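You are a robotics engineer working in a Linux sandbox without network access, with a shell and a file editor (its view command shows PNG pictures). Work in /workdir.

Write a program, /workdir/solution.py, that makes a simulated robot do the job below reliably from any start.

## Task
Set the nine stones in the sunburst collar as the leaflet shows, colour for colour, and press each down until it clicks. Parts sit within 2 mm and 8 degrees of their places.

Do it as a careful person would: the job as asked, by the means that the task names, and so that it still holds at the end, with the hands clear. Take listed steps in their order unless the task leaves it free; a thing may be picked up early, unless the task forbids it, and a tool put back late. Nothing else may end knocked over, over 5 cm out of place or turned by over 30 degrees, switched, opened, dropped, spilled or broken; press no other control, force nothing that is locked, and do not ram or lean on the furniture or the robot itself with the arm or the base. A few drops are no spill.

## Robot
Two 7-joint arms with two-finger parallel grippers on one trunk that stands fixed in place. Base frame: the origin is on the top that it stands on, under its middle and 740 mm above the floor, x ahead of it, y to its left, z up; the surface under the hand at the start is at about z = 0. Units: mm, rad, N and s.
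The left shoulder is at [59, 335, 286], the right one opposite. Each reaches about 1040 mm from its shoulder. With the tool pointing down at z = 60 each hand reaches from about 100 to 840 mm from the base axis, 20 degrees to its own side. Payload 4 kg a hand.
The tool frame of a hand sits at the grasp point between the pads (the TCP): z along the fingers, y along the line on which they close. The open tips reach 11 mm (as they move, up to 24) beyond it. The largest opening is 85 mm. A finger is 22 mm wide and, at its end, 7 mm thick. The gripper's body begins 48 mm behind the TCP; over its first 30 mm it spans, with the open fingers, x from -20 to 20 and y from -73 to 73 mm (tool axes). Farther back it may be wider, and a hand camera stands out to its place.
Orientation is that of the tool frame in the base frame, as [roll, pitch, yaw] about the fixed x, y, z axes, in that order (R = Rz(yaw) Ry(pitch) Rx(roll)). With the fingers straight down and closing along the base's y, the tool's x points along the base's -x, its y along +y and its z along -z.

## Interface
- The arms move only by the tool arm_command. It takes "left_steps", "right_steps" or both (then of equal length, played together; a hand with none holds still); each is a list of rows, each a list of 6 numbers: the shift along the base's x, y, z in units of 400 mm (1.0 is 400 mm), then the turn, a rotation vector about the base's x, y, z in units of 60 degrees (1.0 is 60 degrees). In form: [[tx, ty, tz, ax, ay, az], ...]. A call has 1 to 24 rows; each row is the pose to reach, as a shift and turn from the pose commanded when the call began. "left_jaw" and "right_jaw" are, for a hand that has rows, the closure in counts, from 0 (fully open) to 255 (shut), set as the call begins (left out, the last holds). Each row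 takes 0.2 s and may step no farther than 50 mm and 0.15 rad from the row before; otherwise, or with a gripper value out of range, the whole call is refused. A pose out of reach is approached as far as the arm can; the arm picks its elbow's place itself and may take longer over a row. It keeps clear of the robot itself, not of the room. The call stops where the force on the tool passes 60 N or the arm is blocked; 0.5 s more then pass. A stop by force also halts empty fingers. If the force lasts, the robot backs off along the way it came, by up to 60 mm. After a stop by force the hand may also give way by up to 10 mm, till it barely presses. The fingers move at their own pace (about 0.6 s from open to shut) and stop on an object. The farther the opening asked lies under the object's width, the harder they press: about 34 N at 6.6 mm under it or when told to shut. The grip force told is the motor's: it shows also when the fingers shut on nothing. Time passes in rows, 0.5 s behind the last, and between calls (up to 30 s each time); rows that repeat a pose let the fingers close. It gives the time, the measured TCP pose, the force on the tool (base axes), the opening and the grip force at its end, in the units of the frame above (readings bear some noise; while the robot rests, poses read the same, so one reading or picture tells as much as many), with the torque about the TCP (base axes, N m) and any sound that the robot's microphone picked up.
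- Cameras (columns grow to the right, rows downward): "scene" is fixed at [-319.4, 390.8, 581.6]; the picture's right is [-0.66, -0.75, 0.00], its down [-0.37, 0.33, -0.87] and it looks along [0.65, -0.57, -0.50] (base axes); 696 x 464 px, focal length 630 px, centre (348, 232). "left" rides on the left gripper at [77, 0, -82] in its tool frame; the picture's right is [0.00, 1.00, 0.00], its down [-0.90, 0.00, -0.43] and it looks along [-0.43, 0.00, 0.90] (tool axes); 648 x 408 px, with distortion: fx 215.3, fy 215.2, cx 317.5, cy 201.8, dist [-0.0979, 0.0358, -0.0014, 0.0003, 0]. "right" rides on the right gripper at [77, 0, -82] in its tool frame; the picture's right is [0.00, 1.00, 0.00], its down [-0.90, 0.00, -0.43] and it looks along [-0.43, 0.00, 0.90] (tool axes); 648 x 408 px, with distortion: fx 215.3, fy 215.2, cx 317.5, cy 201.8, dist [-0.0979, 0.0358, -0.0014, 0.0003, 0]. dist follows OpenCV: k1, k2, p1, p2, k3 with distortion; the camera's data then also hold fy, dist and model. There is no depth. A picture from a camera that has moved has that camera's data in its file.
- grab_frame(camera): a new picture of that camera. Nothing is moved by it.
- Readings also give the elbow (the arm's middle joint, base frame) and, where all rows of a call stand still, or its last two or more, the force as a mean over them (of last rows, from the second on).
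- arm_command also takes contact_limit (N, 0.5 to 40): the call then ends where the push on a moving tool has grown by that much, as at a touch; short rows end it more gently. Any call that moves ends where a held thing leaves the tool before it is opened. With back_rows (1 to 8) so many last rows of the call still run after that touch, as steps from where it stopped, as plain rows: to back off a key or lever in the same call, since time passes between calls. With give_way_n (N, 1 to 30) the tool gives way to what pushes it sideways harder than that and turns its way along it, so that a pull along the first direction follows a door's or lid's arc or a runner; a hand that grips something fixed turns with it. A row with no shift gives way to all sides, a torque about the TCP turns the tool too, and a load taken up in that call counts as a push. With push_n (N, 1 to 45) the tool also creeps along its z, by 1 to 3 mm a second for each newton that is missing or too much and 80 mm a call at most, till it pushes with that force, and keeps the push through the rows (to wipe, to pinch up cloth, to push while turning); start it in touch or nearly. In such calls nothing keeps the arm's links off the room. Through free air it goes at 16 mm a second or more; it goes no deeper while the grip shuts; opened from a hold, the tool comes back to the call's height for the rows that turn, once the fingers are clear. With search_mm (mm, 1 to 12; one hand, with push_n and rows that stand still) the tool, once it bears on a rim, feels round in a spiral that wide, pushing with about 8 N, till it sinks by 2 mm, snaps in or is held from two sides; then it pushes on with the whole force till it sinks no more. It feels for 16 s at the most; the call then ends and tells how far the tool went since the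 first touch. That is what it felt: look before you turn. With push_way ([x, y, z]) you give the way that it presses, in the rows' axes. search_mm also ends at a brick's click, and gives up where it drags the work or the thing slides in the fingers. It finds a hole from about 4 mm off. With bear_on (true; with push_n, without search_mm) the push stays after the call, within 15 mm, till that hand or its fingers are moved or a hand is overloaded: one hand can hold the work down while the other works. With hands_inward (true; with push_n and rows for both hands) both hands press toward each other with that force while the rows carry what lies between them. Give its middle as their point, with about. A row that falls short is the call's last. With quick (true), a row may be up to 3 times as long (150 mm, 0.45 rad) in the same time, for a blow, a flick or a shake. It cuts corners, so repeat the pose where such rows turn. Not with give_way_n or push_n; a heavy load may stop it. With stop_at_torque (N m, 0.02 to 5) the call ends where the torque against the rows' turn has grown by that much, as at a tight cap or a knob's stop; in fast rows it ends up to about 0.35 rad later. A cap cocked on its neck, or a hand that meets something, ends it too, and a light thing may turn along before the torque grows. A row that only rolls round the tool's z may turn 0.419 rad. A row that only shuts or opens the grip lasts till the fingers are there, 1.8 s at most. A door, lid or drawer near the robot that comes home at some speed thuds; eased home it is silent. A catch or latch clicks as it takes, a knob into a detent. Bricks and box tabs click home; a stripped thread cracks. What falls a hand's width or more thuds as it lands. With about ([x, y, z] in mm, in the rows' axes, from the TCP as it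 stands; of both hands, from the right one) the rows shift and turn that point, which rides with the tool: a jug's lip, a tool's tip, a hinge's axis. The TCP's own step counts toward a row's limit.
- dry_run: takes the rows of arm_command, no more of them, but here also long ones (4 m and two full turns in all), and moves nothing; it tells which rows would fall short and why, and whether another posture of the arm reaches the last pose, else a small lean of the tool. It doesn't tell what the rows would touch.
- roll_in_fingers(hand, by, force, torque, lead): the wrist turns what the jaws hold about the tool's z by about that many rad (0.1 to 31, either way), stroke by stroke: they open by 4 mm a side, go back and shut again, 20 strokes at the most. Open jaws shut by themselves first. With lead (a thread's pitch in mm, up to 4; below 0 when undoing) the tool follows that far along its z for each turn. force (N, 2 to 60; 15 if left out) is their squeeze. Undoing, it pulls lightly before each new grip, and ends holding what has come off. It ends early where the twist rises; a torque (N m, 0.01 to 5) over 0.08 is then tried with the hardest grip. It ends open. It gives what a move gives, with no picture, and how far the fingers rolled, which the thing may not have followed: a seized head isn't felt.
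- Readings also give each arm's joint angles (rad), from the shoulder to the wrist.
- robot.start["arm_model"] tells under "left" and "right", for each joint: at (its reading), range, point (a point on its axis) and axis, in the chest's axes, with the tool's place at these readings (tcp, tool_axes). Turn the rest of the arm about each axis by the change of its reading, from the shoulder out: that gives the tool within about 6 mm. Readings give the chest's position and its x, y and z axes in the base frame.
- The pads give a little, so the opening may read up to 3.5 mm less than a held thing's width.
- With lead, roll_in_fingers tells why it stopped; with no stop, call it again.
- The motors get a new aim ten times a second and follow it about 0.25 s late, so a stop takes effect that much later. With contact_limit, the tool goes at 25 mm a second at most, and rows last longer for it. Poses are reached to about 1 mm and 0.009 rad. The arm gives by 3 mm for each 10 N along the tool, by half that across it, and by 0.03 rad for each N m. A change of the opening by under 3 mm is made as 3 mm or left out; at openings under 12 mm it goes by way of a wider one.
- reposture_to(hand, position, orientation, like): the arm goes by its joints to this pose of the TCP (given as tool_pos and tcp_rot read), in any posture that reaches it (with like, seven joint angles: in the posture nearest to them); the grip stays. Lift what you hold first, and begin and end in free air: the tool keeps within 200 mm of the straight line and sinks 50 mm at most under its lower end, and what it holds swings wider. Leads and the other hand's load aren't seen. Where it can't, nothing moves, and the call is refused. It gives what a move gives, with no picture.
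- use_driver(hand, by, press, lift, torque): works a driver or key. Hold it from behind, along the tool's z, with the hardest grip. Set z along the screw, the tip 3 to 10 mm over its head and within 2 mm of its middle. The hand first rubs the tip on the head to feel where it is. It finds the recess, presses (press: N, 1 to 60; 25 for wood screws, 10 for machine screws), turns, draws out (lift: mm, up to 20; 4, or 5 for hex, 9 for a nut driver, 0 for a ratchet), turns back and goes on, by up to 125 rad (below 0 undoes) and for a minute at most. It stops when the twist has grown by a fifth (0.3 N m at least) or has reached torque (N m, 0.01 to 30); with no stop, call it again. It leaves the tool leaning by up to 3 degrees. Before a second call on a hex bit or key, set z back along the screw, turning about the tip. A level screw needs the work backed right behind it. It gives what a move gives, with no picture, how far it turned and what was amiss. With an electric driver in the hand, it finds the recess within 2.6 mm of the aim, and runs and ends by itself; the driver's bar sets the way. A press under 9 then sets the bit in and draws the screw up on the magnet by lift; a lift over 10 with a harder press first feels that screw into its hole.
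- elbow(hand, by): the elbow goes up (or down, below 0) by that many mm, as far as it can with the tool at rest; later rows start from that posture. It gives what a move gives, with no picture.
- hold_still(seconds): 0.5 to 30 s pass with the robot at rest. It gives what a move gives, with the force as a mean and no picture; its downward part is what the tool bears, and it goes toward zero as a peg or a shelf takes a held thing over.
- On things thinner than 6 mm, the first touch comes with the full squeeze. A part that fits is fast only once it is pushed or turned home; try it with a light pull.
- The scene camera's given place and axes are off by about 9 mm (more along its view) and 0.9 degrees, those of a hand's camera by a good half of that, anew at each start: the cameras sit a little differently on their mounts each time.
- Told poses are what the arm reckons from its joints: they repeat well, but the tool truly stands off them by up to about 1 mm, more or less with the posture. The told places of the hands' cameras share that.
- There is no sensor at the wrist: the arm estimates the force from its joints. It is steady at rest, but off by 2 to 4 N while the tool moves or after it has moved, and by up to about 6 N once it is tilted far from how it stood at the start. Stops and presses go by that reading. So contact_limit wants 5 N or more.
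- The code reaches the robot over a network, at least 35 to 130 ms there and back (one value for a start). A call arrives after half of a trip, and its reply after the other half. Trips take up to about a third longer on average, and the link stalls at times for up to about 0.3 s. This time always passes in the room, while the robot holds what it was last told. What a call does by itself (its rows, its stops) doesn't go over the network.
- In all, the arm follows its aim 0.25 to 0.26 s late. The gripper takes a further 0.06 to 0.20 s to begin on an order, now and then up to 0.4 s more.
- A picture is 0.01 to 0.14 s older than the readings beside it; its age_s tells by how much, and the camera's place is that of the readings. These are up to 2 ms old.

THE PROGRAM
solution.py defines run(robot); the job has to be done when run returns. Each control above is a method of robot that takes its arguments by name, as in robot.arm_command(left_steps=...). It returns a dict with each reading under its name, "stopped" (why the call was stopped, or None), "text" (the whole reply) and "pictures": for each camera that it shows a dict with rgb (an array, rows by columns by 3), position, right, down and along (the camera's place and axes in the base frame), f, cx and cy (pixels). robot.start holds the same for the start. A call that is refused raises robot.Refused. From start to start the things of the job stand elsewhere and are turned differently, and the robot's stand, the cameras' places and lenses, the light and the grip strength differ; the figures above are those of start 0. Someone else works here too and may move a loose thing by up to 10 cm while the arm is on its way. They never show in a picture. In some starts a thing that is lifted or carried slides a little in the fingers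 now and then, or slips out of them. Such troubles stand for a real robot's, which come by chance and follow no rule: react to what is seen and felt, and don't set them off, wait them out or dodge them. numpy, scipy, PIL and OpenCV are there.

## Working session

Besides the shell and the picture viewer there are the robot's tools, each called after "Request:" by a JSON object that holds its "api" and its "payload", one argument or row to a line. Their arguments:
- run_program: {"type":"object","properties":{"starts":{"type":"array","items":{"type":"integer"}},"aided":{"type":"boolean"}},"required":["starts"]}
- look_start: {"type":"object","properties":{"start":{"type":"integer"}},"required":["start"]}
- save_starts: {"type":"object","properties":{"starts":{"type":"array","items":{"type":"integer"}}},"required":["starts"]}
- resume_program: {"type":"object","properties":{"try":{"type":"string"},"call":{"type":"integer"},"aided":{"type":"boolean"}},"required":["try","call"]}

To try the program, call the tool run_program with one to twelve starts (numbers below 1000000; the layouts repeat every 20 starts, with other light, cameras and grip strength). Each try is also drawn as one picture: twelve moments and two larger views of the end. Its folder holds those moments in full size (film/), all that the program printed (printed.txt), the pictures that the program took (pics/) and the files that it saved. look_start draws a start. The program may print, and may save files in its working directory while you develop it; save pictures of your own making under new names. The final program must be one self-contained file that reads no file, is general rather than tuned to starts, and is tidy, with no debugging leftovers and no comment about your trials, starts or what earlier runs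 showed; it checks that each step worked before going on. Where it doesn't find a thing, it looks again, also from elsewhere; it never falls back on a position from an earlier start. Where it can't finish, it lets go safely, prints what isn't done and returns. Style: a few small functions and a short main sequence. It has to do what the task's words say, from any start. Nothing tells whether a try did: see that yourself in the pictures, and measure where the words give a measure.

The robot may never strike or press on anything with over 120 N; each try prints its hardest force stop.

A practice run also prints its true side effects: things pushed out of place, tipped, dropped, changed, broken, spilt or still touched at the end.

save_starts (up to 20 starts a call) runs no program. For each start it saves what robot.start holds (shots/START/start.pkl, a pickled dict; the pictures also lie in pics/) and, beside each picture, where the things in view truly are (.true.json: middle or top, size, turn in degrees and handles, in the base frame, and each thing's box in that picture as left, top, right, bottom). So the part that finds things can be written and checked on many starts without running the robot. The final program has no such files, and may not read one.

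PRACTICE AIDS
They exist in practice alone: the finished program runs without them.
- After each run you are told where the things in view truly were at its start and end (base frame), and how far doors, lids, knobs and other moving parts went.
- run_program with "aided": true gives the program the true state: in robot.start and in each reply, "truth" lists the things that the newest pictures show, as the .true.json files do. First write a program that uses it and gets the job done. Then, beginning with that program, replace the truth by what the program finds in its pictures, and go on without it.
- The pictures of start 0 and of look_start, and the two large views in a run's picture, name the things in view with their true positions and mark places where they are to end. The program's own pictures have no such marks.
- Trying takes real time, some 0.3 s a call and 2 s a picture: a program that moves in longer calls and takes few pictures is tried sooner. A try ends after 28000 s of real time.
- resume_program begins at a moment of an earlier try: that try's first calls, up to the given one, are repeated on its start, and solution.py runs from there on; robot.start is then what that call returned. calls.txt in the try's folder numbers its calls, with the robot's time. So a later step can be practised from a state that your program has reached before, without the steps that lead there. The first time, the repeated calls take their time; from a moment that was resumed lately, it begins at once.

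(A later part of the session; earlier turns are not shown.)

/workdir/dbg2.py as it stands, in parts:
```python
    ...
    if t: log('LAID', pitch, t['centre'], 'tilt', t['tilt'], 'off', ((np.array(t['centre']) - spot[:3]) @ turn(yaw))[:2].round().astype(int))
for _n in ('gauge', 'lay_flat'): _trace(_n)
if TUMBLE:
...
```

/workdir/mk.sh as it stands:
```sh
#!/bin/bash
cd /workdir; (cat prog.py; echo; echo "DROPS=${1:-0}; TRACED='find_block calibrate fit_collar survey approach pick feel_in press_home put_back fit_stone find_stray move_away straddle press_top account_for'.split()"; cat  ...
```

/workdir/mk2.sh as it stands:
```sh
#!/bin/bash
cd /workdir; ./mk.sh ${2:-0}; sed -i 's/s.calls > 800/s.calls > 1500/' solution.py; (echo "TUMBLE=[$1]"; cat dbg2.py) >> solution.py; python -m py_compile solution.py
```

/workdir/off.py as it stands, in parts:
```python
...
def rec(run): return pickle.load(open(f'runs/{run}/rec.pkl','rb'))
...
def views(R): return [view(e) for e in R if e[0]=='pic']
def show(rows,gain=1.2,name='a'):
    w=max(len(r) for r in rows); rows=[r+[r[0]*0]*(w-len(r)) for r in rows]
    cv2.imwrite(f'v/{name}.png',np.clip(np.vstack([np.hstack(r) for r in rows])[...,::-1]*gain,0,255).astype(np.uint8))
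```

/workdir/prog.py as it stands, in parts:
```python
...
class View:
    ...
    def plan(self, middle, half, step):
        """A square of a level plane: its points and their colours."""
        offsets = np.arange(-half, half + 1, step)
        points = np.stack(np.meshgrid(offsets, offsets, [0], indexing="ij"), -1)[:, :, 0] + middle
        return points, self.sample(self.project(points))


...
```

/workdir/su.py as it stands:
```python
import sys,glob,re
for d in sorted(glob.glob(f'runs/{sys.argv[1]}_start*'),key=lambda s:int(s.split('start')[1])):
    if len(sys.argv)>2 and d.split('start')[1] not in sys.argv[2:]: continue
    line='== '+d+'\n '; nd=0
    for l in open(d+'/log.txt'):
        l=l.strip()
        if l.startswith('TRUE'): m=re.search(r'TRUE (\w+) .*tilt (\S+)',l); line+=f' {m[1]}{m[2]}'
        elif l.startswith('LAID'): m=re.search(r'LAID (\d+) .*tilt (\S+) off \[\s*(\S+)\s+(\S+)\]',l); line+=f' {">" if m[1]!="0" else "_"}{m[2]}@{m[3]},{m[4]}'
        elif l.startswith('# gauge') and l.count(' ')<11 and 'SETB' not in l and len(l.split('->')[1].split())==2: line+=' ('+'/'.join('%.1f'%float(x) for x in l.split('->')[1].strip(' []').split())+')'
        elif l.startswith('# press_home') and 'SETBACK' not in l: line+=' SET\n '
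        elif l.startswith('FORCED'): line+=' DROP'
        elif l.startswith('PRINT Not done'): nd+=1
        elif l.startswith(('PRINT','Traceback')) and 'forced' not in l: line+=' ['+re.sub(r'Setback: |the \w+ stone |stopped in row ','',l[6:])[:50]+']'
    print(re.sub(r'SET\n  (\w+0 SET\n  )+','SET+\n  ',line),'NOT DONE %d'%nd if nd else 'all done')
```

Request:
{"api": "run_program", "payload": {
  "starts": [420,421,422,423,424,425,429,426],
  "aided": true
}}

```text
start 420: the program crashed; ended at 118 s after 89 calls; force stops 0; side effects: stone is still touched; picture: runs/031_start420/film.png
truly, at the start (base frame, mm): round stone middle [365.0, 140.0, 10.0], turned -96.0 degrees; square stone middle [296.0, -271.0, 10.0], turned -115.0 degrees; square stone middle [272.0, 104.0, 10.0], turned -39.0 degrees; square stone middle [196.0, -275.0, 10.0], turned -79.0 degrees; drop stone middle [195.0, -226.0, 10.0], turned -104.0 degrees; drop stone middle [302.0, 169.0, 10.0], turned -73.0 degrees; drop stone middle [245.0, -221.0, 10.0], turned -59.0 degrees; drop stone middle [247.0, -272.0, 10.0], turned -64.0 degrees; drop stone middle [255.0, 152.0, 10.0], turned -48.0 degrees; collar leaflet middle [590.0, -22.0, 133.0], turned -80.0 degrees; spare stone middle [319.0, 122.0, 10.0], turned -84.0 degrees; stone tray middle [310.0, 145.0, 5.0], turned -69.0 degrees; spare stone middle [297.0, -220.0, 10.0], turned -68.0 degrees; sunburst collar middle [311.0, -55.0, 27.0], turned -90.0 degrees; spare bead middle [365.0, -381.0, 11.0], turned -90.0 degrees; ribbed bead middle [315.0, -381.0, 8.0], turned -90.0 degrees
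truly, at the end (base frame, mm): round stone middle [333.0, 186.0, 56.0], turned -103.0 degrees; square stone middle [296.0, -271.0, 10.0], turned -115.0 degrees; square stone middle [273.0, 105.0, 10.0], turned -39.0 degrees; square stone middle [196.0, -275.0, 10.0], turned -79.0 degrees; drop stone middle [195.0, -226.0, 10.0], turned -104.0 degrees; drop stone middle [303.0, 170.0, 10.0], turned -73.0 degrees; drop stone middle [245.0, -221.0, 10.0], turned -59.0 degrees; drop stone middle [247.0, -272.0, 10.0], turned -64.0 degrees; drop stone middle [255.0, 153.0, 10.0], turned -48.0 degrees; stone tray middle [310.0, 146.0, 5.0], turned -69.0 degrees; spare stone middle [319.0, 123.0, 10.0], turned -84.0 degrees; sunburst collar middle [311.0, -55.0, 27.0], turned -90.0 degrees; collar leaflet middle [590.0, -22.0, 133.0], turned -80.0 degrees; spare stone middle [297.0, -220.0, 10.0], turned -68.0 degrees; stone tray middle [245.0, -248.0, 5.0], turned -88.0 degrees
Traceback (most recent call last):
  File "solution.py", line 846, in run
    try: _run(_Robot(robot))
         ~~~~^^^^^^^^^^^^^^^
  File "solution.py", line 786, in run
    if not bench.attempt(step, subject):
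           ~~~~~~~~~~~~~^^^^^^^^^^^^^^^
  File "solution.py", line 772, in attempt
    step(subject)
    ~~~~^^^^^^^^^
  File "solution.py", line 763, in fill
    feel_in(self.active, seat, self.empty)
    ~~~~~~~^^^^^^^^^^^^^^^^^^^^^^^^^^^^^^^
  File "solution.py", line 858, in feel_in
    _n[seat] = _n.get(seat, 0) + 1
               ^^^^^^
AttributeError: 'str' object has no attribute 'get'

start 421: the program crashed; ended at 94 s after 62 calls; force stops 0; side effects: stone is still touched; picture: runs/031_start421/film.png
truly, at the start (base frame, mm): round stone middle [271.0, 194.0, 10.0], turned -127.0 degrees; square stone middle [235.0, -169.0, 10.0], turned -129.0 degrees; square stone middle [173.0, 211.0, 10.0], turned -70.0 degrees; square stone middle [137.0, -149.0, 10.0], turned -93.0 degrees; drop stone middle [148.0, -101.0, 10.0], turned -118.0 degrees; drop stone middle [232.0, 251.0, 10.0], turned -104.0 degrees; drop stone middle [197.0, -108.0, 10.0], turned -73.0 degrees; drop stone middle [187.0, -158.0, 10.0], turned -78.0 degrees; drop stone middle [183.0, 261.0, 10.0], turned -79.0 degrees; collar leaflet middle [521.0, 37.0, 133.0], turned -94.0 degrees; stone tray middle [226.0, 227.0, 5.0], turned -100.0 degrees; spare stone middle [222.0, 202.0, 10.0], turned -115.0 degrees; sunburst collar middle [261.0, 45.0, 27.0], turned -90.0 degrees; spare stone middle [248.0, -119.0, 10.0], turned -82.0 degrees; stone tray middle [191.0, -134.0, 5.0], turned -102.0 degrees; spare bead middle [315.0, -281.0, 11.0], turned -90.0 degrees
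truly, at the end (base frame, mm): round stone middle [271.0, 194.0, 56.0], turned -128.0 degrees; square stone middle [235.0, -169.0, 10.0], turned -129.0 degrees; square stone middle [173.0, 211.0, 10.0], turned -70.0 degrees; square stone middle [137.0, -149.0, 10.0], turned -93.0 degrees; drop stone middle [148.0, -101.0, 10.0], turned -118.0 degrees; drop stone middle [232.0, 252.0, 10.0], turned -104.0 degrees; drop stone middle [197.0, -108.0, 10.0], turned -73.0 degrees; drop stone middle [187.0, -158.0, 10.0], turned -78.0 degrees; drop stone middle [183.0, 261.0, 10.0], turned -79.0 degrees; spare stone middle [222.0, 203.0, 10.0], turned -115.0 degrees; stone tray middle [226.0, 227.0, 5.0], turned -100.0 degrees; sunburst collar middle [261.0, 45.0, 27.0], turned -90.0 degrees; collar leaflet middle [521.0, 37.0, 133.0], turned -94.0 degrees; spare stone middle [248.0, -119.0, 10.0], turned -82.0 degrees; stone tray middle [191.0, -134.0, 5.0], turned -102.0 degrees; polishing cloth middle [159.0, 703.0, 16.0], its own corners [[74.0, 737.0, 1.0], [54.0, 655.0, 2.0], [224.0, 705.0, 1.0], [195.0, 828.0, 1.0]], 32% lying open
Traceback (most recent call last):
  File "solution.py", line 846, in run
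    try: _run(_Robot(robot))
         ~~~~^^^^^^^^^^^^^^^
  File "solution.py", line 786, in run
    if not bench.attempt(step, subject):
           ~~~~~~~~~~~~~^^^^^^^^^^^^^^^
  File "solution.py", line 772, in attempt
    step(subject)
    ~~~~^^^^^^^^^
  File "solution.py", line 763, in fill
    feel_in(self.active, seat, self.empty)
    ~~~~~~~^^^^^^^^^^^^^^^^^^^^^^^^^^^^^^^
  File "solution.py", line 858, in feel_in
    _n[seat] = _n.get(seat, 0) + 1
               ^^^^^^
AttributeError: 'str' object has no attribute 'get'

start 422: the program crashed; ended at 89 s after 62 calls; force stops 0; side effects: stone is still touched; picture: runs/031_start422/film.png
truly, at the start (base frame, mm): round stone middle [361.0, 125.0, 10.0], turned -129.0 degrees; square stone middle [382.0, -262.0, 10.0], turned -106.0 degrees; square stone middle [263.0, 145.0, 10.0], turned -72.0 degrees; square stone middle [283.0, -281.0, 10.0], turned -70.0 degrees; drop stone middle [275.0, -233.0, 10.0], turned -95.0 degrees; drop stone middle [323.0, 183.0, 10.0], turned -106.0 degrees; drop stone middle [324.0, -221.0, 10.0], turned -51.0 degrees; drop stone middle [333.0, -270.0, 10.0], turned -55.0 degrees; drop stone middle [274.0, 195.0, 10.0], turned -81.0 degrees; collar leaflet middle [572.0, 38.0, 133.0], turned -94.0 degrees; spare stone middle [375.0, -212.0, 10.0], turned -59.0 degrees; sunburst collar middle [311.0, -55.0, 27.0], turned -90.0 degrees; stone tray middle [317.0, 159.0, 5.0], turned -102.0 degrees; spare stone middle [312.0, 135.0, 10.0], turned -117.0 degrees; stone tray middle [328.0, -247.0, 5.0], turned -79.0 degrees; spare bead middle [365.0, -381.0, 11.0], turned -90.0 degrees
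truly, at the end (base frame, mm): round stone middle [360.0, 125.0, 56.0], turned -129.0 degrees; square stone middle [382.0, -262.0, 10.0], turned -106.0 degrees; square stone middle [263.0, 145.0, 10.0], turned -72.0 degrees; square stone middle [283.0, -281.0, 10.0], turned -70.0 degrees; drop stone middle [275.0, -233.0, 10.0], turned -95.0 degrees; drop stone middle [323.0, 183.0, 10.0], turned -106.0 degrees; drop stone middle [324.0, -221.0, 10.0], turned -51.0 degrees; drop stone middle [333.0, -270.0, 10.0], turned -55.0 degrees; drop stone middle [274.0, 195.0, 10.0], turned -81.0 degrees; spare stone middle [312.0, 135.0, 10.0], turned -117.0 degrees; stone tray middle [317.0, 159.0, 5.0], turned -102.0 degrees; sunburst collar middle [311.0, -55.0, 27.0], turned -90.0 degrees; collar leaflet middle [572.0, 38.0, 133.0], turned -94.0 degrees; spare stone middle [375.0, -212.0, 10.0], turned -59.0 degrees; stone tray middle [328.0, -247.0, 5.0], turned -79.0 degrees
Traceback (most recent call last):
  File "solution.py", line 846, in run
    try: _run(_Robot(robot))
         ~~~~^^^^^^^^^^^^^^^
  File "solution.py", line 786, in run
    if not bench.attempt(step, subject):
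           ~~~~~~~~~~~~~^^^^^^^^^^^^^^^
  File "solution.py", line 772, in attempt
    step(subject)
    ~~~~^^^^^^^^^
  File "solution.py", line 763, in fill
    feel_in(self.active, seat, self.empty)
    ~~~~~~~^^^^^^^^^^^^^^^^^^^^^^^^^^^^^^^
  File "solution.py", line 858, in feel_in
    _n[seat] = _n.get(seat, 0) + 1
               ^^^^^^
AttributeError: 'str' object has no attribute 'get'

start 423: the program crashed; ended at 95 s after 62 calls; force stops 0; side effects: stone is still touched; picture: runs/031_start423/film.png
truly, at the start (base frame, mm): round stone middle [360.0, 166.0, 10.0], turned -108.0 degrees; square stone middle [405.0, -231.0, 10.0], turned -116.0 degrees; square stone middle [262.0, 149.0, 10.0], turned -50.0 degrees; square stone middle [305.0, -233.0, 10.0], turned -80.0 degrees; drop stone middle [305.0, -183.0, 10.0], turned -105.0 degrees; drop stone middle [304.0, 206.0, 10.0], turned -84.0 degrees; drop stone middle [355.0, -180.0, 10.0], turned -61.0 degrees; drop stone middle [356.0, -230.0, 10.0], turned -65.0 degrees; drop stone middle [254.0, 199.0, 10.0], turned -60.0 degrees; collar leaflet middle [590.0, 90.0, 133.0], turned -99.0 degrees; spare stone middle [407.0, -180.0, 10.0], turned -69.0 degrees; stone tray middle [307.0, 182.0, 5.0], turned -80.0 degrees; spare stone middle [311.0, 157.0, 10.0], turned -95.0 degrees; stone tray middle [355.0, -207.0, 5.0], turned -89.0 degrees; sunburst collar middle [311.0, -5.0, 27.0], turned -90.0 degrees; spare bead middle [365.0, -331.0, 11.0], turned -90.0 degrees
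truly, at the end (base frame, mm): round stone middle [361.0, 166.0, 57.0], turned -107.0 degrees; square stone middle [405.0, -231.0, 10.0], turned -116.0 degrees; square stone middle [262.0, 149.0, 10.0], turned -50.0 degrees; square stone middle [305.0, -233.0, 10.0], turned -80.0 degrees; drop stone middle [305.0, -183.0, 10.0], turned -105.0 degrees; drop stone middle [304.0, 207.0, 10.0], turned -84.0 degrees; drop stone middle [355.0, -180.0, 10.0], turned -61.0 degrees; drop stone middle [356.0, -230.0, 10.0], turned -65.0 degrees; drop stone middle [254.0, 199.0, 10.0], turned -60.0 degrees; spare stone middle [311.0, 157.0, 10.0], turned -95.0 degrees; stone tray middle [307.0, 182.0, 5.0], turned -80.0 degrees; sunburst collar middle [311.0, -5.0, 27.0], turned -90.0 degrees; collar leaflet middle [590.0, 90.0, 133.0], turned -99.0 degrees; polishing cloth middle [209.0, 653.0, 16.0], its own corners [[124.0, 687.0, 1.0], [104.0, 605.0, 2.0], [274.0, 655.0, 1.0], [245.0, 778.0, 1.0]], 32% lying open; spare stone middle [407.0, -180.0, 10.0], turned -69.0 degrees; stone tray middle [355.0, -207.0, 5.0], turned -89.0 degrees
Traceback (most recent call last):
  File "solution.py", line 846, in run
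    try: _run(_Robot(robot))
         ~~~~^^^^^^^^^^^^^^^
  File "solution.py", line 786, in run
    if not bench.attempt(step, subject):
           ~~~~~~~~~~~~~^^^^^^^^^^^^^^^
  File "solution.py", line 772, in attempt
    step(subject)
    ~~~~^^^^^^^^^
  File "solution.py", line 763, in fill
    feel_in(self.active, seat, self.empty)
    ~~~~~~~^^^^^^^^^^^^^^^^^^^^^^^^^^^^^^^
  File "solution.py", line 858, in feel_in
    _n[seat] = _n.get(seat, 0) + 1
               ^^^^^^
AttributeError: 'str' object has no attribute 'get'

start 424: the program crashed; ended at 93 s after 62 calls; force stops 0; side effects: stone is still touched; picture: runs/031_start424/film.png
truly, at the start (base frame, mm): round stone middle [324.0, 127.0, 10.0], turned -118.0 degrees; square stone middle [297.0, -265.0, 10.0], turned -111.0 degrees; square stone middle [224.0, 128.0, 10.0], turned -60.0 degrees; square stone middle [198.0, -276.0, 10.0], turned -74.0 degrees; drop stone middle [194.0, -227.0, 10.0], turned -99.0 degrees; drop stone middle [276.0, 177.0, 10.0], turned -94.0 degrees; drop stone middle [243.0, -219.0, 10.0], turned -55.0 degrees; drop stone middle [249.0, -269.0, 10.0], turned -60.0 degrees; drop stone middle [226.0, 179.0, 10.0], turned -70.0 degrees; collar leaflet middle [521.0, 60.0, 133.0], turned -91.0 degrees; spare stone middle [274.0, 127.0, 10.0], turned -105.0 degrees; stone tray middle [275.0, 152.0, 5.0], turned -90.0 degrees; spare stone middle [295.0, -213.0, 10.0], turned -64.0 degrees; spare bead middle [315.0, -381.0, 11.0], turned -90.0 degrees; charm leaflet middle [509.0, -540.0, 133.0], turned -90.0 degrees; stone tray middle [245.0, -245.0, 5.0], turned -84.0 degrees
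truly, at the end (base frame, mm): round stone middle [324.0, 127.0, 56.0], turned -118.0 degrees; square stone middle [297.0, -265.0, 10.0], turned -111.0 degrees; square stone middle [224.0, 128.0, 10.0], turned -60.0 degrees; square stone middle [198.0, -276.0, 10.0], turned -74.0 degrees; drop stone middle [194.0, -227.0, 10.0], turned -99.0 degrees; drop stone middle [276.0, 177.0, 10.0], turned -94.0 degrees; drop stone middle [243.0, -219.0, 10.0], turned -55.0 degrees; drop stone middle [249.0, -269.0, 10.0], turned -60.0 degrees; drop stone middle [226.0, 179.0, 10.0], turned -70.0 degrees; spare stone middle [274.0, 128.0, 10.0], turned -105.0 degrees; stone tray middle [275.0, 153.0, 5.0], turned -90.0 degrees; sunburst collar middle [261.0, -55.0, 27.0], turned -90.0 degrees; collar leaflet middle [521.0, 60.0, 133.0], turned -91.0 degrees; polishing cloth middle [159.0, 603.0, 16.0], its own corners [[74.0, 637.0, 1.0], [54.0, 555.0, 2.0], [224.0, 605.0, 1.0], [195.0, 728.0, 1.0]], 32% lying open; spare stone middle [295.0, -213.0, 10.0], turned -64.0 degrees; stone tray middle [245.0, -245.0, 5.0], turned -84.0 degrees
Traceback (most recent call last):
  File "solution.py", line 846, in run
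    try: _run(_Robot(robot))
         ~~~~^^^^^^^^^^^^^^^
  File "solution.py", line 786, in run
    if not bench.attempt(step, subject):
           ~~~~~~~~~~~~~^^^^^^^^^^^^^^^
  File "solution.py", line 772, in attempt
    step(subject)
    ~~~~^^^^^^^^^
  File "solution.py", line 763, in fill
    feel_in(self.active, seat, self.empty)
    ~~~~~~~^^^^^^^^^^^^^^^^^^^^^^^^^^^^^^^
  File "solution.py", line 858, in feel_in
    _n[seat] = _n.get(seat, 0) + 1
               ^^^^^^
AttributeError: 'str' object has no attribute 'get'

start 425: the program crashed; ended at 92 s after 62 calls; force stops 0; side effects: stone is still touched; picture: runs/031_start425/film.png
truly, at the start (base frame, mm): round stone middle [284.0, 169.0, 10.0], turned -107.0 degrees; square stone middle [412.0, -201.0, 10.0], turned -113.0 degrees; square stone middle [185.0, 151.0, 10.0], turned -50.0 degrees; square stone middle [313.0, -208.0, 10.0], turned -77.0 degrees; drop stone middle [311.0, -159.0, 10.0], turned -102.0 degrees; drop stone middle [227.0, 209.0, 10.0], turned -84.0 degrees; drop stone middle [360.0, -153.0, 10.0], turned -58.0 degrees; drop stone middle [363.0, -203.0, 10.0], turned -62.0 degrees; drop stone middle [177.0, 202.0, 10.0], turned -59.0 degrees; sunburst collar middle [311.0, -5.0, 27.0], turned -90.0 degrees; spare stone middle [412.0, -150.0, 10.0], turned -66.0 degrees; stone tray middle [361.0, -179.0, 5.0], turned -86.0 degrees; collar leaflet middle [604.0, 41.0, 133.0], turned -90.0 degrees; spare bead middle [365.0, -331.0, 11.0], turned -90.0 degrees; ribbed bead middle [315.0, -331.0, 8.0], turned -90.0 degrees; drum bead middle [265.0, -331.0, 12.0], turned -90.0 degrees
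truly, at the end (base frame, mm): round stone middle [283.0, 169.0, 55.0], turned -107.0 degrees; square stone middle [412.0, -201.0, 10.0], turned -113.0 degrees; square stone middle [185.0, 151.0, 10.0], turned -50.0 degrees; square stone middle [313.0, -208.0, 10.0], turned -77.0 degrees; drop stone middle [311.0, -159.0, 10.0], turned -102.0 degrees; drop stone middle [227.0, 210.0, 10.0], turned -84.0 degrees; drop stone middle [360.0, -153.0, 10.0], turned -58.0 degrees; drop stone middle [363.0, -203.0, 10.0], turned -62.0 degrees; drop stone middle [177.0, 202.0, 10.0], turned -59.0 degrees; spare stone middle [234.0, 160.0, 10.0], turned -95.0 degrees; stone tray middle [230.0, 185.0, 5.0], turned -80.0 degrees; sunburst collar middle [311.0, -5.0, 27.0], turned -90.0 degrees; collar leaflet middle [604.0, 41.0, 133.0], turned -90.0 degrees; spare stone middle [412.0, -150.0, 10.0], turned -66.0 degrees; polishing cloth middle [209.0, 653.0, 16.0], its own corners [[124.0, 687.0, 1.0], [104.0, 605.0, 2.0], [274.0, 655.0, 1.0], [245.0, 778.0, 1.0]], 32% lying open; stone tray middle [361.0, -179.0, 5.0], turned -86.0 degrees
Traceback (most recent call last):
  File "solution.py", line 846, in run
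    try: _run(_Robot(robot))
         ~~~~^^^^^^^^^^^^^^^
  File "solution.py", line 786, in run
    if not bench.attempt(step, subject):
           ~~~~~~~~~~~~~^^^^^^^^^^^^^^^
  File "solution.py", line 772, in attempt
    step(subject)
    ~~~~^^^^^^^^^
  File "solution.py", line 763, in fill
    feel_in(self.active, seat, self.empty)
    ~~~~~~~^^^^^^^^^^^^^^^^^^^^^^^^^^^^^^^
  File "solution.py", line 858, in feel_in
    _n[seat] = _n.get(seat, 0) + 1
               ^^^^^^
AttributeError: 'str' object has no attribute 'get'

start 429: the program crashed; ended at 86 s after 62 calls; force stops 0; side effects: stone is still touched; picture: runs/031_start429/film.png
truly, at the start (base frame, mm): round stone middle [295.0, 123.0, 10.0], turned -142.0 degrees; square stone middle [249.0, -249.0, 10.0], turned -120.0 degrees; square stone middle [204.0, 165.0, 10.0], turned -85.0 degrees; square stone middle [149.0, -244.0, 10.0], turned -84.0 degrees; drop stone middle [153.0, -195.0, 10.0], turned -109.0 degrees; drop stone middle [271.0, 189.0, 10.0], turned -119.0 degrees; drop stone middle [202.0, -195.0, 10.0], turned -64.0 degrees; drop stone middle [200.0, -245.0, 10.0], turned -69.0 degrees; drop stone middle [226.0, 211.0, 10.0], turned -94.0 degrees; collar leaflet middle [511.0, -75.0, 133.0], turned -94.0 degrees; sunburst collar middle [261.0, -55.0, 27.0], turned -90.0 degrees; spare stone middle [254.0, -198.0, 10.0], turned -73.0 degrees; stone tray middle [260.0, 167.0, 5.0], turned -115.0 degrees; spare stone middle [249.0, 144.0, 10.0], turned -130.0 degrees; stone tray middle [200.0, -221.0, 5.0], turned -93.0 degrees; spare bead middle [315.0, -381.0, 11.0], turned -90.0 degrees
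truly, at the end (base frame, mm): round stone middle [295.0, 123.0, 56.0], turned -141.0 degrees; square stone middle [249.0, -249.0, 10.0], turned -120.0 degrees; square stone middle [204.0, 165.0, 10.0], turned -85.0 degrees; square stone middle [149.0, -244.0, 10.0], turned -84.0 degrees; drop stone middle [153.0, -195.0, 10.0], turned -109.0 degrees; drop stone middle [271.0, 189.0, 10.0], turned -118.0 degrees; drop stone middle [202.0, -195.0, 10.0], turned -64.0 degrees; drop stone middle [200.0, -245.0, 10.0], turned -69.0 degrees; drop stone middle [226.0, 211.0, 10.0], turned -94.0 degrees; spare stone middle [249.0, 144.0, 10.0], turned -130.0 degrees; stone tray middle [260.0, 167.0, 5.0], turned -115.0 degrees; sunburst collar middle [261.0, -55.0, 27.0], turned -90.0 degrees; collar leaflet middle [511.0, -75.0, 133.0], turned -94.0 degrees; spare stone middle [254.0, -198.0, 10.0], turned -73.0 degrees; polishing cloth middle [159.0, 603.0, 16.0], its own corners [[74.0, 637.0, 1.0], [54.0, 555.0, 2.0], [224.0, 605.0, 1.0], [195.0, 728.0, 1.0]], 32% lying open; stone tray middle [200.0, -221.0, 5.0], turned -93.0 degrees
Traceback (most recent call last):
  File "solution.py", line 846, in run
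    try: _run(_Robot(robot))
         ~~~~^^^^^^^^^^^^^^^
  File "solution.py", line 786, in run
    if not bench.attempt(step, subject):
           ~~~~~~~~~~~~~^^^^^^^^^^^^^^^
  File "solution.py", line 772, in attempt
    step(subject)
    ~~~~^^^^^^^^^
  File "solution.py", line 763, in fill
    feel_in(self.active, seat, self.empty)
    ~~~~~~~^^^^^^^^^^^^^^^^^^^^^^^^^^^^^^^
  File "solution.py", line 858, in feel_in
    _n[seat] = _n.get(seat, 0) + 1
               ^^^^^^
AttributeError: 'str' object has no attribute 'get'

start 426: the program crashed; ended at 93 s after 62 calls; force stops 0; side effects: stone is still touched; picture: runs/031_start426/film.png
truly, at the start (base frame, mm): round stone middle [364.0, 201.0, 10.0], turned -104.0 degrees; square stone middle [364.0, -214.0, 10.0], turned -118.0 degrees; square stone middle [267.0, 178.0, 10.0], turned -46.0 degrees; square stone middle [264.0, -213.0, 10.0], turned -82.0 degrees; drop stone middle [266.0, -164.0, 10.0], turned -107.0 degrees; drop stone middle [305.0, 238.0, 10.0], turned -80.0 degrees; drop stone middle [316.0, -162.0, 10.0], turned -62.0 degrees; drop stone middle [315.0, -212.0, 10.0], turned -67.0 degrees; drop stone middle [256.0, 228.0, 10.0], turned -56.0 degrees; collar leaflet middle [580.0, -42.0, 133.0], turned -87.0 degrees; spare stone middle [368.0, -163.0, 10.0], turned -71.0 degrees; sunburst collar middle [311.0, -5.0, 27.0], turned -90.0 degrees; stone tray middle [314.0, -189.0, 5.0], turned -91.0 degrees; spare bead middle [365.0, -331.0, 11.0], turned -90.0 degrees; spare stone middle [316.0, 190.0, 10.0], turned -91.0 degrees; stone tray middle [310.0, 214.0, 5.0], turned -76.0 degrees
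truly, at the end (base frame, mm): round stone middle [364.0, 201.0, 56.0], turned -104.0 degrees; square stone middle [364.0, -214.0, 10.0], turned -118.0 degrees; square stone middle [267.0, 178.0, 10.0], turned -46.0 degrees; square stone middle [264.0, -213.0, 10.0], turned -82.0 degrees; drop stone middle [266.0, -164.0, 10.0], turned -107.0 degrees; drop stone middle [305.0, 238.0, 10.0], turned -80.0 degrees; drop stone middle [316.0, -162.0, 10.0], turned -62.0 degrees; drop stone middle [315.0, -212.0, 10.0], turned -67.0 degrees; drop stone middle [256.0, 228.0, 10.0], turned -56.0 degrees; spare stone middle [316.0, 190.0, 10.0], turned -91.0 degrees; stone tray middle [310.0, 214.0, 5.0], turned -76.0 degrees; sunburst collar middle [311.0, -5.0, 27.0], turned -90.0 degrees; collar leaflet middle [580.0, -42.0, 133.0], turned -87.0 degrees; polishing cloth middle [209.0, 653.0, 16.0], its own corners [[124.0, 687.0, 1.0], [104.0, 605.0, 2.0], [274.0, 655.0, 1.0], [245.0, 778.0, 1.0]], 32% lying open; spare stone middle [368.0, -163.0, 10.0], turned -71.0 degrees; stone tray middle [314.0, -189.0, 5.0], turned -91.0 degrees
Traceback (most recent call last):
  File "solution.py", line 846, in run
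    try: _run(_Robot(robot))
         ~~~~^^^^^^^^^^^^^^^
  File "solution.py", line 786, in run
    if not bench.attempt(step, subject):
           ~~~~~~~~~~~~~^^^^^^^^^^^^^^^
  File "solution.py", line 772, in attempt
    step(subject)
    ~~~~^^^^^^^^^
  File "solution.py", line 763, in fill
    feel_in(self.active, seat, self.empty)
    ~~~~~~~^^^^^^^^^^^^^^^^^^^^^^^^^^^^^^^
  File "solution.py", line 858, in feel_in
    _n[seat] = _n.get(seat, 0) + 1
               ^^^^^^
AttributeError: 'str' object has no attribute 'get'
```

```bash
cd /workdir && sed -i "s/^for _n in ('gauge', 'lay_flat'): _trace(_n)/for _k in ('gauge', 'lay_flat'): _trace(_k)/" dbg2.py && ./mk2.sh "" 3 && grep -n "_trace(_" solution.py
```

```text
819:for _n in TRACED: _trace(_n)
884:for _k in ('gauge', 'lay_flat'): _trace(_k)
```

Request:
{"api": "run_program", "payload": {
  "starts": [420],
  "aided": true
}}

```text
start 420: the program ran to its end; ended at 412 s after 304 calls; force stops 0; side effects: none; picture: runs/032_start420/film.png
truly, at the start (base frame, mm): round stone middle [365.0, 140.0, 10.0], turned -96.0 degrees; square stone middle [296.0, -271.0, 10.0], turned -115.0 degrees; square stone middle [272.0, 104.0, 10.0], turned -39.0 degrees; square stone middle [196.0, -275.0, 10.0], turned -79.0 degrees; drop stone middle [195.0, -226.0, 10.0], turned -104.0 degrees; drop stone middle [302.0, 169.0, 10.0], turned -73.0 degrees; drop stone middle [245.0, -221.0, 10.0], turned -59.0 degrees; drop stone middle [247.0, -272.0, 10.0], turned -64.0 degrees; drop stone middle [255.0, 152.0, 10.0], turned -48.0 degrees; collar leaflet middle [590.0, -22.0, 133.0], turned -80.0 degrees; spare stone middle [319.0, 122.0, 10.0], turned -84.0 degrees; stone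 tray middle [310.0, 145.0, 5.0], turned -69.0 degrees; spare stone middle [297.0, -220.0, 10.0], turned -68.0 degrees; sunburst collar middle [311.0, -55.0, 27.0], turned -90.0 degrees; spare bead middle [365.0, -381.0, 11.0], turned -90.0 degrees; ribbed bead middle [315.0, -381.0, 8.0], turned -90.0 degrees
truly, at the end (base frame, mm): round stone middle [345.0, -55.0, 33.0], turned -91.0 degrees; square stone middle [326.0, -26.0, 33.0], turned -90.0 degrees; square stone middle [311.0, -55.0, 33.0], turned -1.0 degrees; square stone middle [326.0, -66.0, 33.0], turned -109.0 degrees; drop stone middle [196.0, -227.0, 10.0], turned -104.0 degrees; drop stone middle [302.0, 169.0, 10.0], turned -73.0 degrees; drop stone middle [245.0, -223.0, 10.0], turned -59.0 degrees; drop stone middle [247.0, -273.0, 10.0], turned -64.0 degrees; drop stone middle [255.0, 152.0, 10.0], turned -48.0 degrees; charm bar middle [310.0, -542.0, 94.0], turned -90.0 degrees; sunburst collar middle [311.0, -55.0, 27.0], turned -90.0 degrees; barrel bead middle [265.0, -429.0, 10.0], turned -90.0 degrees; spare stone middle [319.0, 122.0, 10.0], turned -84.0 degrees; spare bead middle [315.0, -429.0, 10.0], turned -90.0 degrees; drum bead middle [265.0, -381.0, 12.0], turned -90.0 degrees; bead tray middle [315.0, -405.0, 5.0], turned -90.0 degrees
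```

```bash
cd /workdir && python su.py 032; grep -n "FORCED" runs/032_start420/log.txt; tail -150 runs/032_start420/log.txt | grep -v "^[0-9]* [lr] t" | cut -c1-200 | head -70
```

```text
== runs/032_start420
  red0 SET+
  black0 DROP [has slipped] black0 DROP [has slipped] [the hand doesn't get lined up with the black stone] [the hand doesn't get lined up with the black stone] [no black stone was found] [no black stone was found] [no black stone was found] [the hand doesn't get lined up with the black stone] [the hand doesn't get lined up with the black stone] [the hand doesn't get lined up with the black stone] [no black stone was found] NOT DONE 6
147:FORCED DROP
192:FORCED DROP
PRINT Setback: no black stone was found
# put_back (left) -> None
246 pic 59
# fit_stone (view59 (purple [246.09 -275.23 4.00 0.000]) True) -> ((purple [247.44 -274.56 4.00 27.55]) 34.24)
# fit_stone (view59 (teal [243.93 -224.91 4.00 0.000]) True) -> ((teal [245.28 -224.23 4.00 36.57]) 39.03)
# survey (left) -> ((spare [295.98 -223.07 4.00 0.000]) (purple [247.44 -274.56 4.00 27.55]) (teal [245.28 -224.23 4.00 36.57]))
248 pic 60
# fit_stone (view60 (purple [245.91 -274.84 4.00 0.000]) True) -> ((purple [247.29 -274.05 4.00 30.25]) 34.12)
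# fit_stone (view60 (teal [244.06 -224.47 4.00 0.000]) True) -> ((teal [244.93 -223.95 4.00 35.42]) 37.17)
# fit_stone (view60 (teal [193.85 -228.04 4.00 0.000]) True) -> ((teal [195.45 -228.49 4.00 -15.16]) 37.32)
# survey (left) -> ((spare [298.37 -223.05 4.00 0.000]) (purple [247.29 -274.05 4.00 30.25]) (teal [244.93 -223.95 4.00 35.42]) (teal [195.45 -228.49 4.00 -15.16]))
250 pic 61
# fit_stone (view61 (purple [246.22 -274.40 4.00 0.000]) True) -> ((purple [247.29 -274.45 4.00 21.41]) 38.60)
# fit_stone (view61 (teal [243.70 -224.53 4.00 0.000]) True) -> ((teal [244.99 -224.26 4.00 28.87]) 46.88)
# fit_stone (view61 (teal [194.33 -228.03 4.00 0.000]) True) -> ((teal [195.33 -228.63 4.00 -18.48]) 43.55)
# survey (left) -> ((spare [296.03 -222.81 4.00 0.000]) (purple [247.29 -274.45 4.00 21.41]) (teal [244.99 -224.26 4.00 28.87]) (teal [195.33 -228.63 4.00 -18.48]))
252 pic 62
# fit_stone (view62 (purple [245.46 -275.54 4.00 0.000]) True) -> ((purple [246.86 -274.89 4.00 25.84]) 33.78)
# fit_stone (view62 (teal [243.40 -225.43 4.00 0.000]) True) -> ((teal [244.53 -224.39 4.00 36.59]) 36.94)
# fit_stone (view62 (teal [193.69 -228.60 4.00 0.000]) True) -> ((teal [195.19 -229.24 4.00 -16.76]) 35.09)
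# survey (left) -> ((purple [246.86 -274.89 4.00 25.84]) (teal [244.53 -224.39 4.00 36.59]) (teal [195.19 -229.24 4.00 -16.76]))
257 pic 63
# fit_stone (view63 (purple [300.02 169.44 4.00 0.000]) True) -> ((purple [301.07 170.13 4.00 21.95]) 46.76)
# fit_stone (view63 (teal [252.68 152.15 4.00 0.000]) True) -> ((teal [253.70 153.17 4.00 46.92]) 43.54)
# survey (right) -> ((spare [318.63 122.93 4.00 0.000]) (purple [301.07 170.13 4.00 21.95]) (teal [253.70 153.17 4.00 46.92]))
259 pic 64
# fit_stone (view64 (purple [299.90 169.77 4.00 0.000]) True) -> ((purple [301.37 170.38 4.00 22.95]) 41.10)
# fit_stone (view64 (teal [252.62 152.29 4.00 0.000]) True) -> ((teal [253.87 153.30 4.00 48.63]) 39.05)
# survey (right) -> ((spare [318.16 122.95 4.00 0.000]) (purple [301.37 170.38 4.00 22.95]) (teal [253.87 153.30 4.00 48.63]))
261 pic 65
# fit_stone (view65 (purple [299.81 169.66 4.00 0.000]) True) -> ((purple [301.18 170.07 4.00 17.23]) 44.89)
# fit_stone (view65 (teal [255.23 155.19 4.00 0.000]) True) -> ((teal [254.80 155.10 4.00 173.54]) 11.53)
# survey (right) -> ((spare [318.80 123.38 4.00 0.000]) (purple [301.18 170.07 4.00 17.23]) (teal [254.80 155.10 4.00 173.54]))
263 pic 66
# fit_stone (view66 (black [322.40 -183.94 4.00 0.000]) True) -> ((black [321.64 -194.21 4.00 -6.51]) 30.40)
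# fit_stone (view66 (purple [300.78 170.04 4.00 0.000]) True) -> ((purple [302.12 170.57 4.00 20.94]) 42.60)
# fit_stone (view66 (black [254.46 -184.10 4.00 0.000]) True) -> ((black [251.43 -194.19 4.00 29.96]) 13.68)
# fit_stone (view66 (teal [253.54 152.70 4.00 0.000]) True) -> ((teal [254.62 153.85 4.00 45.52]) 40.75)
# survey (right) -> ((black [321.64 -194.21 4.00 -6.51]) (spare [319.03 123.36 4.00 0.000]) (purple [302.12 170.57 4.00 20.94]) (black [251.43 -194.19 4.00 29.96]) (teal [254.62 153.85 4.00 45.52]))
266 pic 67
# approach SETBACK the hand doesn't get lined up with the black stone
# pick SETBACK the hand doesn't get lined up with the black stone
PRINT Setback: the hand doesn't get lined up with the black stone
# put_back (right) -> None
270 pic 68
# approach SETBACK the hand doesn't get lined up with the black stone
# pick SETBACK the hand doesn't get lined up with the black stone
PRINT Setback: the hand doesn't get lined up with the black stone
# put_back (right) -> None
273 pic 69
# fit_stone (view69 (purple [300.42 169.44 4.00 0.000]) True) -> ((purple [301.68 169.93 4.00 19.90]) 39.07)
# fit_stone (view69 (teal [253.22 152.13 4.00 0.000]) True) -> ((teal [254.22 153.01 4.00 47.44]) 37.53)
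# survey (right) -> ((spare [319.00 123.07 4.00 0.000]) (purple [301.68 169.93 4.00 19.90]) (teal [254.22 153.01 4.00 47.44]))
275 pic 70
# fit_stone (view70 (purple [300.69 169.86 4.00 0.000]) True) -> ((purple [301.92 170.66 4.00 22.87]) 37.85)
# fit_stone (view70 (teal [253.51 152.68 4.00 0.000]) True) -> ((teal [254.83 153.55 4.00 47.74]) 36.60)
# survey (right) -> ((spare [318.70 123.27 4.00 0.000]) (purple [301.92 170.66 4.00 22.87]) (teal [254.83 153.55 4.00 47.74]))
277 pic 71
# fit_stone (view71 (purple [299.58 169.26 4.00 0.000]) True) -> ((purple [301.10 169.59 4.00 16.59]) 42.51)
# fit_stone (view71 (teal [254.73 154.36 4.00 0.000]) True) -> ((teal [252.42 149.22 4.00 -30.71]) 19.57)
# survey (right) -> ((spare [318.76 123.11 4.00 0.000]) (purple [301.10 169.59 4.00 16.59]) (teal [252.42 149.22 4.00 -30.71]))
279 pic 72
# fit_stone (view72 (purple [300.49 169.80 4.00 0.000]) True) -> ((purple [301.69 170.17 4.00 19.81]) 42.83)
# fit_stone (view72 (black [256.73 -184.07 4.00 0.000]) True) -> ((black [254.09 -194.74 4.00 -29.95]) 16.04)
# fit_stone (view72 (teal [252.73 152.38 4.00 0.000]) True) -> ((teal [253.83 153.40 4.00 44.98]) 42.25)
# survey (right) -> ((spare [318.31 122.52 4.00 0.000]) (purple [301.69 170.17 4.00 19.81]) (black [254.09 -194.74 4.00 -29.95]) (teal [253.83 153.40 4.00 44.98]))
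282 pic 73
# approach SETBACK the hand doesn't get lined up with the black stone
# pick SETBACK the hand doesn't get lined up with the black stone
PRINT Setback: the hand doesn't get lined up with the black stone
```

```bash
cd /workdir && sed -n 186,232p runs/032_start420/log.txt | cut -c1-200; cat off.py; ls runs/032_start420 runs/032_start420/pics | head -30
```

```text
138 l t 187.4 [196.4, -277.0, 32.9] yaw -79.0 w 14.1 41.7 F [-0.3, 0.0, 0.3]  255
139 l t 188.3 [195.3, -276.5, 78.2] yaw -78.9 w 14.1 42.1 F [-0.1, -1.5, 3.3]  
# pick (left (black [196.28 -276.92 4.00 11.05]) -78.95) -> ([196.40 -277.00 3.80 -78.99] -0.30 90.20 4.40)
140 l t 190.9 [322.8, -84.7, 75.3] yaw 0.1 w 14.1 41.6 F [1.0, 1.4, 0.3]  
141 l t 192.3 [323.0, -84.9, 75.3] yaw 0.0 w 17.8 0.1 F [1.2, 1.2, 0.2]  203
142 l t 193.3 [322.9, -84.9, 75.3] yaw 0.0 w 0.0 34.2 F [1.1, 1.1, 0.2]  255
FORCED DROP
143 l t 194.0 [351.8, -83.3, 78.4] yaw 0.0 w 0.0 34.3 F [0.2, 1.9, -0.1]  
144 pic 24
# fit_collar (view24 [310.95 -54.92 30.00 0.20] ((black 15.30 -28.50) (purple -15.45 36.75) (purple -15.45 -36.75) (teal 15 -> [310.95 -54.93 30.00 0.13]
145 l t 194.8 [326.1, -82.5, 71.7] yaw 0.0 w 0.0 34.2 F [1.9, 0.2, 1.5]  
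146 l t 195.7 [326.5, -84.1, 63.0] yaw 0.0 w 0.0 33.9 F [1.3, 1.4, 3.5]  
# feel_in SETBACK the black stone has slipped
PRINT Setback: the black stone has slipped
147 l t 197.0 [326.6, -83.7, 63.1] yaw 0.1 w 8.1 0.0 F [1.2, 1.5, 3.2]  234
148 l t 197.7 [326.3, -83.8, 78.2] yaw 0.1 w 8.1 0.1 F [0.0, -0.8, 3.8]  
149 l t 198.5 [326.8, -83.9, 77.9] yaw 0.1 w 8.1 0.0 F [0.0, -0.6, 3.6]  
# put_back (left) -> None
150 l t 199.4 [373.0, -54.5, 94.8] yaw 0.1 w 26.6 0.1 F [1.1, -0.7, 3.1]  174
151 pic 25
# fit_stone (view25 (black [325.40 -65.58 28.00 0.000]) True) -> ((black [327.11 -66.72 28.00 -17.58]) 36.56)
# find_stray (view25 view5 [310.95 -54.93 30.00 0.13] black ((red 33.80 0) (white -0.20 0) (black 15.30 28.50))) -> (black [327.11 -66.72 28.00 -17.58])
153 l t 201.0 [326.9, -67.0, 78.0] yaw -17.6 w 26.6 0.0 F [1.4, -0.7, 0.5]  174
154 l t 202.1 [327.0, -66.3, 67.7] yaw -17.5 w 26.6 0.1 F [1.7, -0.8, 1.1] 12 
155 l t 204.1 [327.0, -66.7, 62.7] yaw -17.5 w 26.6 0.0 F [0.2, -0.4, 2.1] 7  TOUCH row 7 (
# straddle (left (black [327.11 -66.72 28.00 -17.58]) -17.58 20) -> 38.00
156 l t 204.8 [327.1, -66.6, 63.7] yaw -17.5 w 26.6 0.0 F [0.8, -0.5, 1.3]  
157 l t 205.8 [327.1, -66.6, 63.7] yaw -17.5 w 0.0 33.6 F [0.7, -0.5, 1.2]  255
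158 l t 207.2 [327.1, -66.6, 63.7] yaw -17.5 w 8.1 0.0 F [0.8, -0.5, 1.2]  234
159 l t 208.0 [326.9, -66.9, 78.1] yaw -17.5 w 8.1 0.0 F [0.5, -0.4, 1.3]  
# move_away (left (black [327.11 -66.72 28.00 -17.58]) -17.58) -> None
# account_for (left (black 15.30 -28.50) ((red 33.80 0) (white -0.20 0) (black 15.30 28.50))) -> False
160 l t 210.6 [421.2, -232.6, 170.3] yaw -1.4 w 26.6 0.0 F [1.0, 0.8, 2.1]  174 left hand out of reach, approached as far as the arm can: row 6 (row 6: joint 4 at its end (1 is at the shoulder); short
161 pic 26
# fit_stone (view26 (purple [245.75 -275.40 4.00 0.000]) True) -> ((purple [247.56 -274.52 4.00 27.09]) 33.59)
# fit_stone (view26 (teal [244.11 -224.94 4.00 0.000]) True) -> ((teal [245.40 -224.06 4.00 36.54]) 37.23)
# survey (left) -> ((spare [296.13 -223.07 4.00 0.000]) (purple [247.56 -274.52 4.00 27.09]) (teal [245.40 -224.06 4.00 36.54]))
162 l t 213.1 [390.4, -254.8, 172.8] yaw -0.9 w 26.6 0.0 F [-0.4, 0.7, 0.7]  174 left hand out of reach, approached as far as the arm can: row 2 (row 2: joint 4 at its end (1 is at the shoulder); shor
163 pic 27
# fit_stone (view27 (purple [246.13 -275.18 4.00 0.000]) True) -> ((purple [247.43 -274.44 4.00 25.71]) 37.65)
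# fit_stone (view27 (teal [243.87 -225.02 4.00 0.000]) True) -> ((teal [245.30 -224.16 4.00 36.57]) 41.11)
# fit_stone (view27 (teal [194.17 -228.32 4.00 0.000]) True) -> ((teal [195.71 -228.75 4.00 -15.37]) 40.20)
# survey (left) -> ((purple [247.43 -274.44 4.00 25.71]) (teal [245.30 -224.16 4.00 36.57]) (teal [195.71 -228.75 4.00 -15.37]))
164 l t 215.8 [350.1, -144.6, 180.5] yaw -0.1 w 26.6 0.0 F [-0.2, 0.1, 2.0]  174
165 pic 28
# fit_stone (view28 (purple [247.33 -274.51 4.00 0.000]) True) -> ((purple [248.32 -274.24 4.00 23.80]) 41.26)
# fit_stone (view28 (teal [244.76 -224.42 4.00 0.000]) True) -> ((teal [245.63 -224.15 4.00 27.50]) 49.74)
import pickle, glob, numpy as np, cv2, importlib, prog
from prog import *
np.set_printoptions(suppress=True,linewidth=200)
def rec(run): return pickle.load(open(f'runs/{run}/rec.pkl','rb'))
def view(e,mount=None):
    _,h,p,truth,last,m,grey=e
    if grey is None: grey=np.median(p['rgb'][:200].reshape(-1,3),axis=0)
    half=last[h+'_gripper_width']/2
    f=np.array([(13,0 if half<11.5 else half-1.5,26),(13,half+9,26),(20,half+30,-20),(30,75,-50),(30,0,-50)])
    v=View(p,grey,m if mount is None else mount,[Rotation.from_euler('xyz',last[h+'_tcp_rot']).apply(f*[1,k,1])+last[h+'_tool_pos'] for k in(-1,1)]); v.truth=truth; v.hand=h; v.tcp=np.array(last[h+'_tool_pos']); return v
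def views(R): return [view(e) for e in R if e[0]=='pic']
def show(rows,gain=1.2,name='a'):
    w=max(len(r) for r in rows); rows=[r+[r[0]*0]*(w-len(r)) for r in rows]
    cv2.imwrite(f'v/{name}.png',np.clip(np.vstack([np.hstack(r) for r in rows])[...,::-1]*gain,0,255).astype(np.uint8))
runs/032_start420:
calls.txt
film
film.png
log.txt
pics
printed.txt
rec.pkl
solution.py

runs/032_start420/pics:
000_left.json
000_left.png
000_right.json
000_right.png
000_scene.json
000_scene.png
009_left.json
009_left.png
012_left.json
012_left.png
014_left.json
014_left.png
017_left.json
017_left.png
019_left.json
019_left.png
021_left.json
021_left.png
027_left.json
```

```bash
cd /workdir && python - <<'E'
from off import *
V=views(rec('032_start420'))
v=[x for x in V if x.picture['n']==25][0]
pts,rgb=v.plan([315,-55,34],70,0.25)
im=rgb[::-1,::-1]
show([[cv2.resize(im,(560,560)), cv2.resize(v.rgb[40:340,170:470],(560,560),interpolation=cv2.INTER_CUBIC)]],1.3)
E
```

```text
(no output)
```

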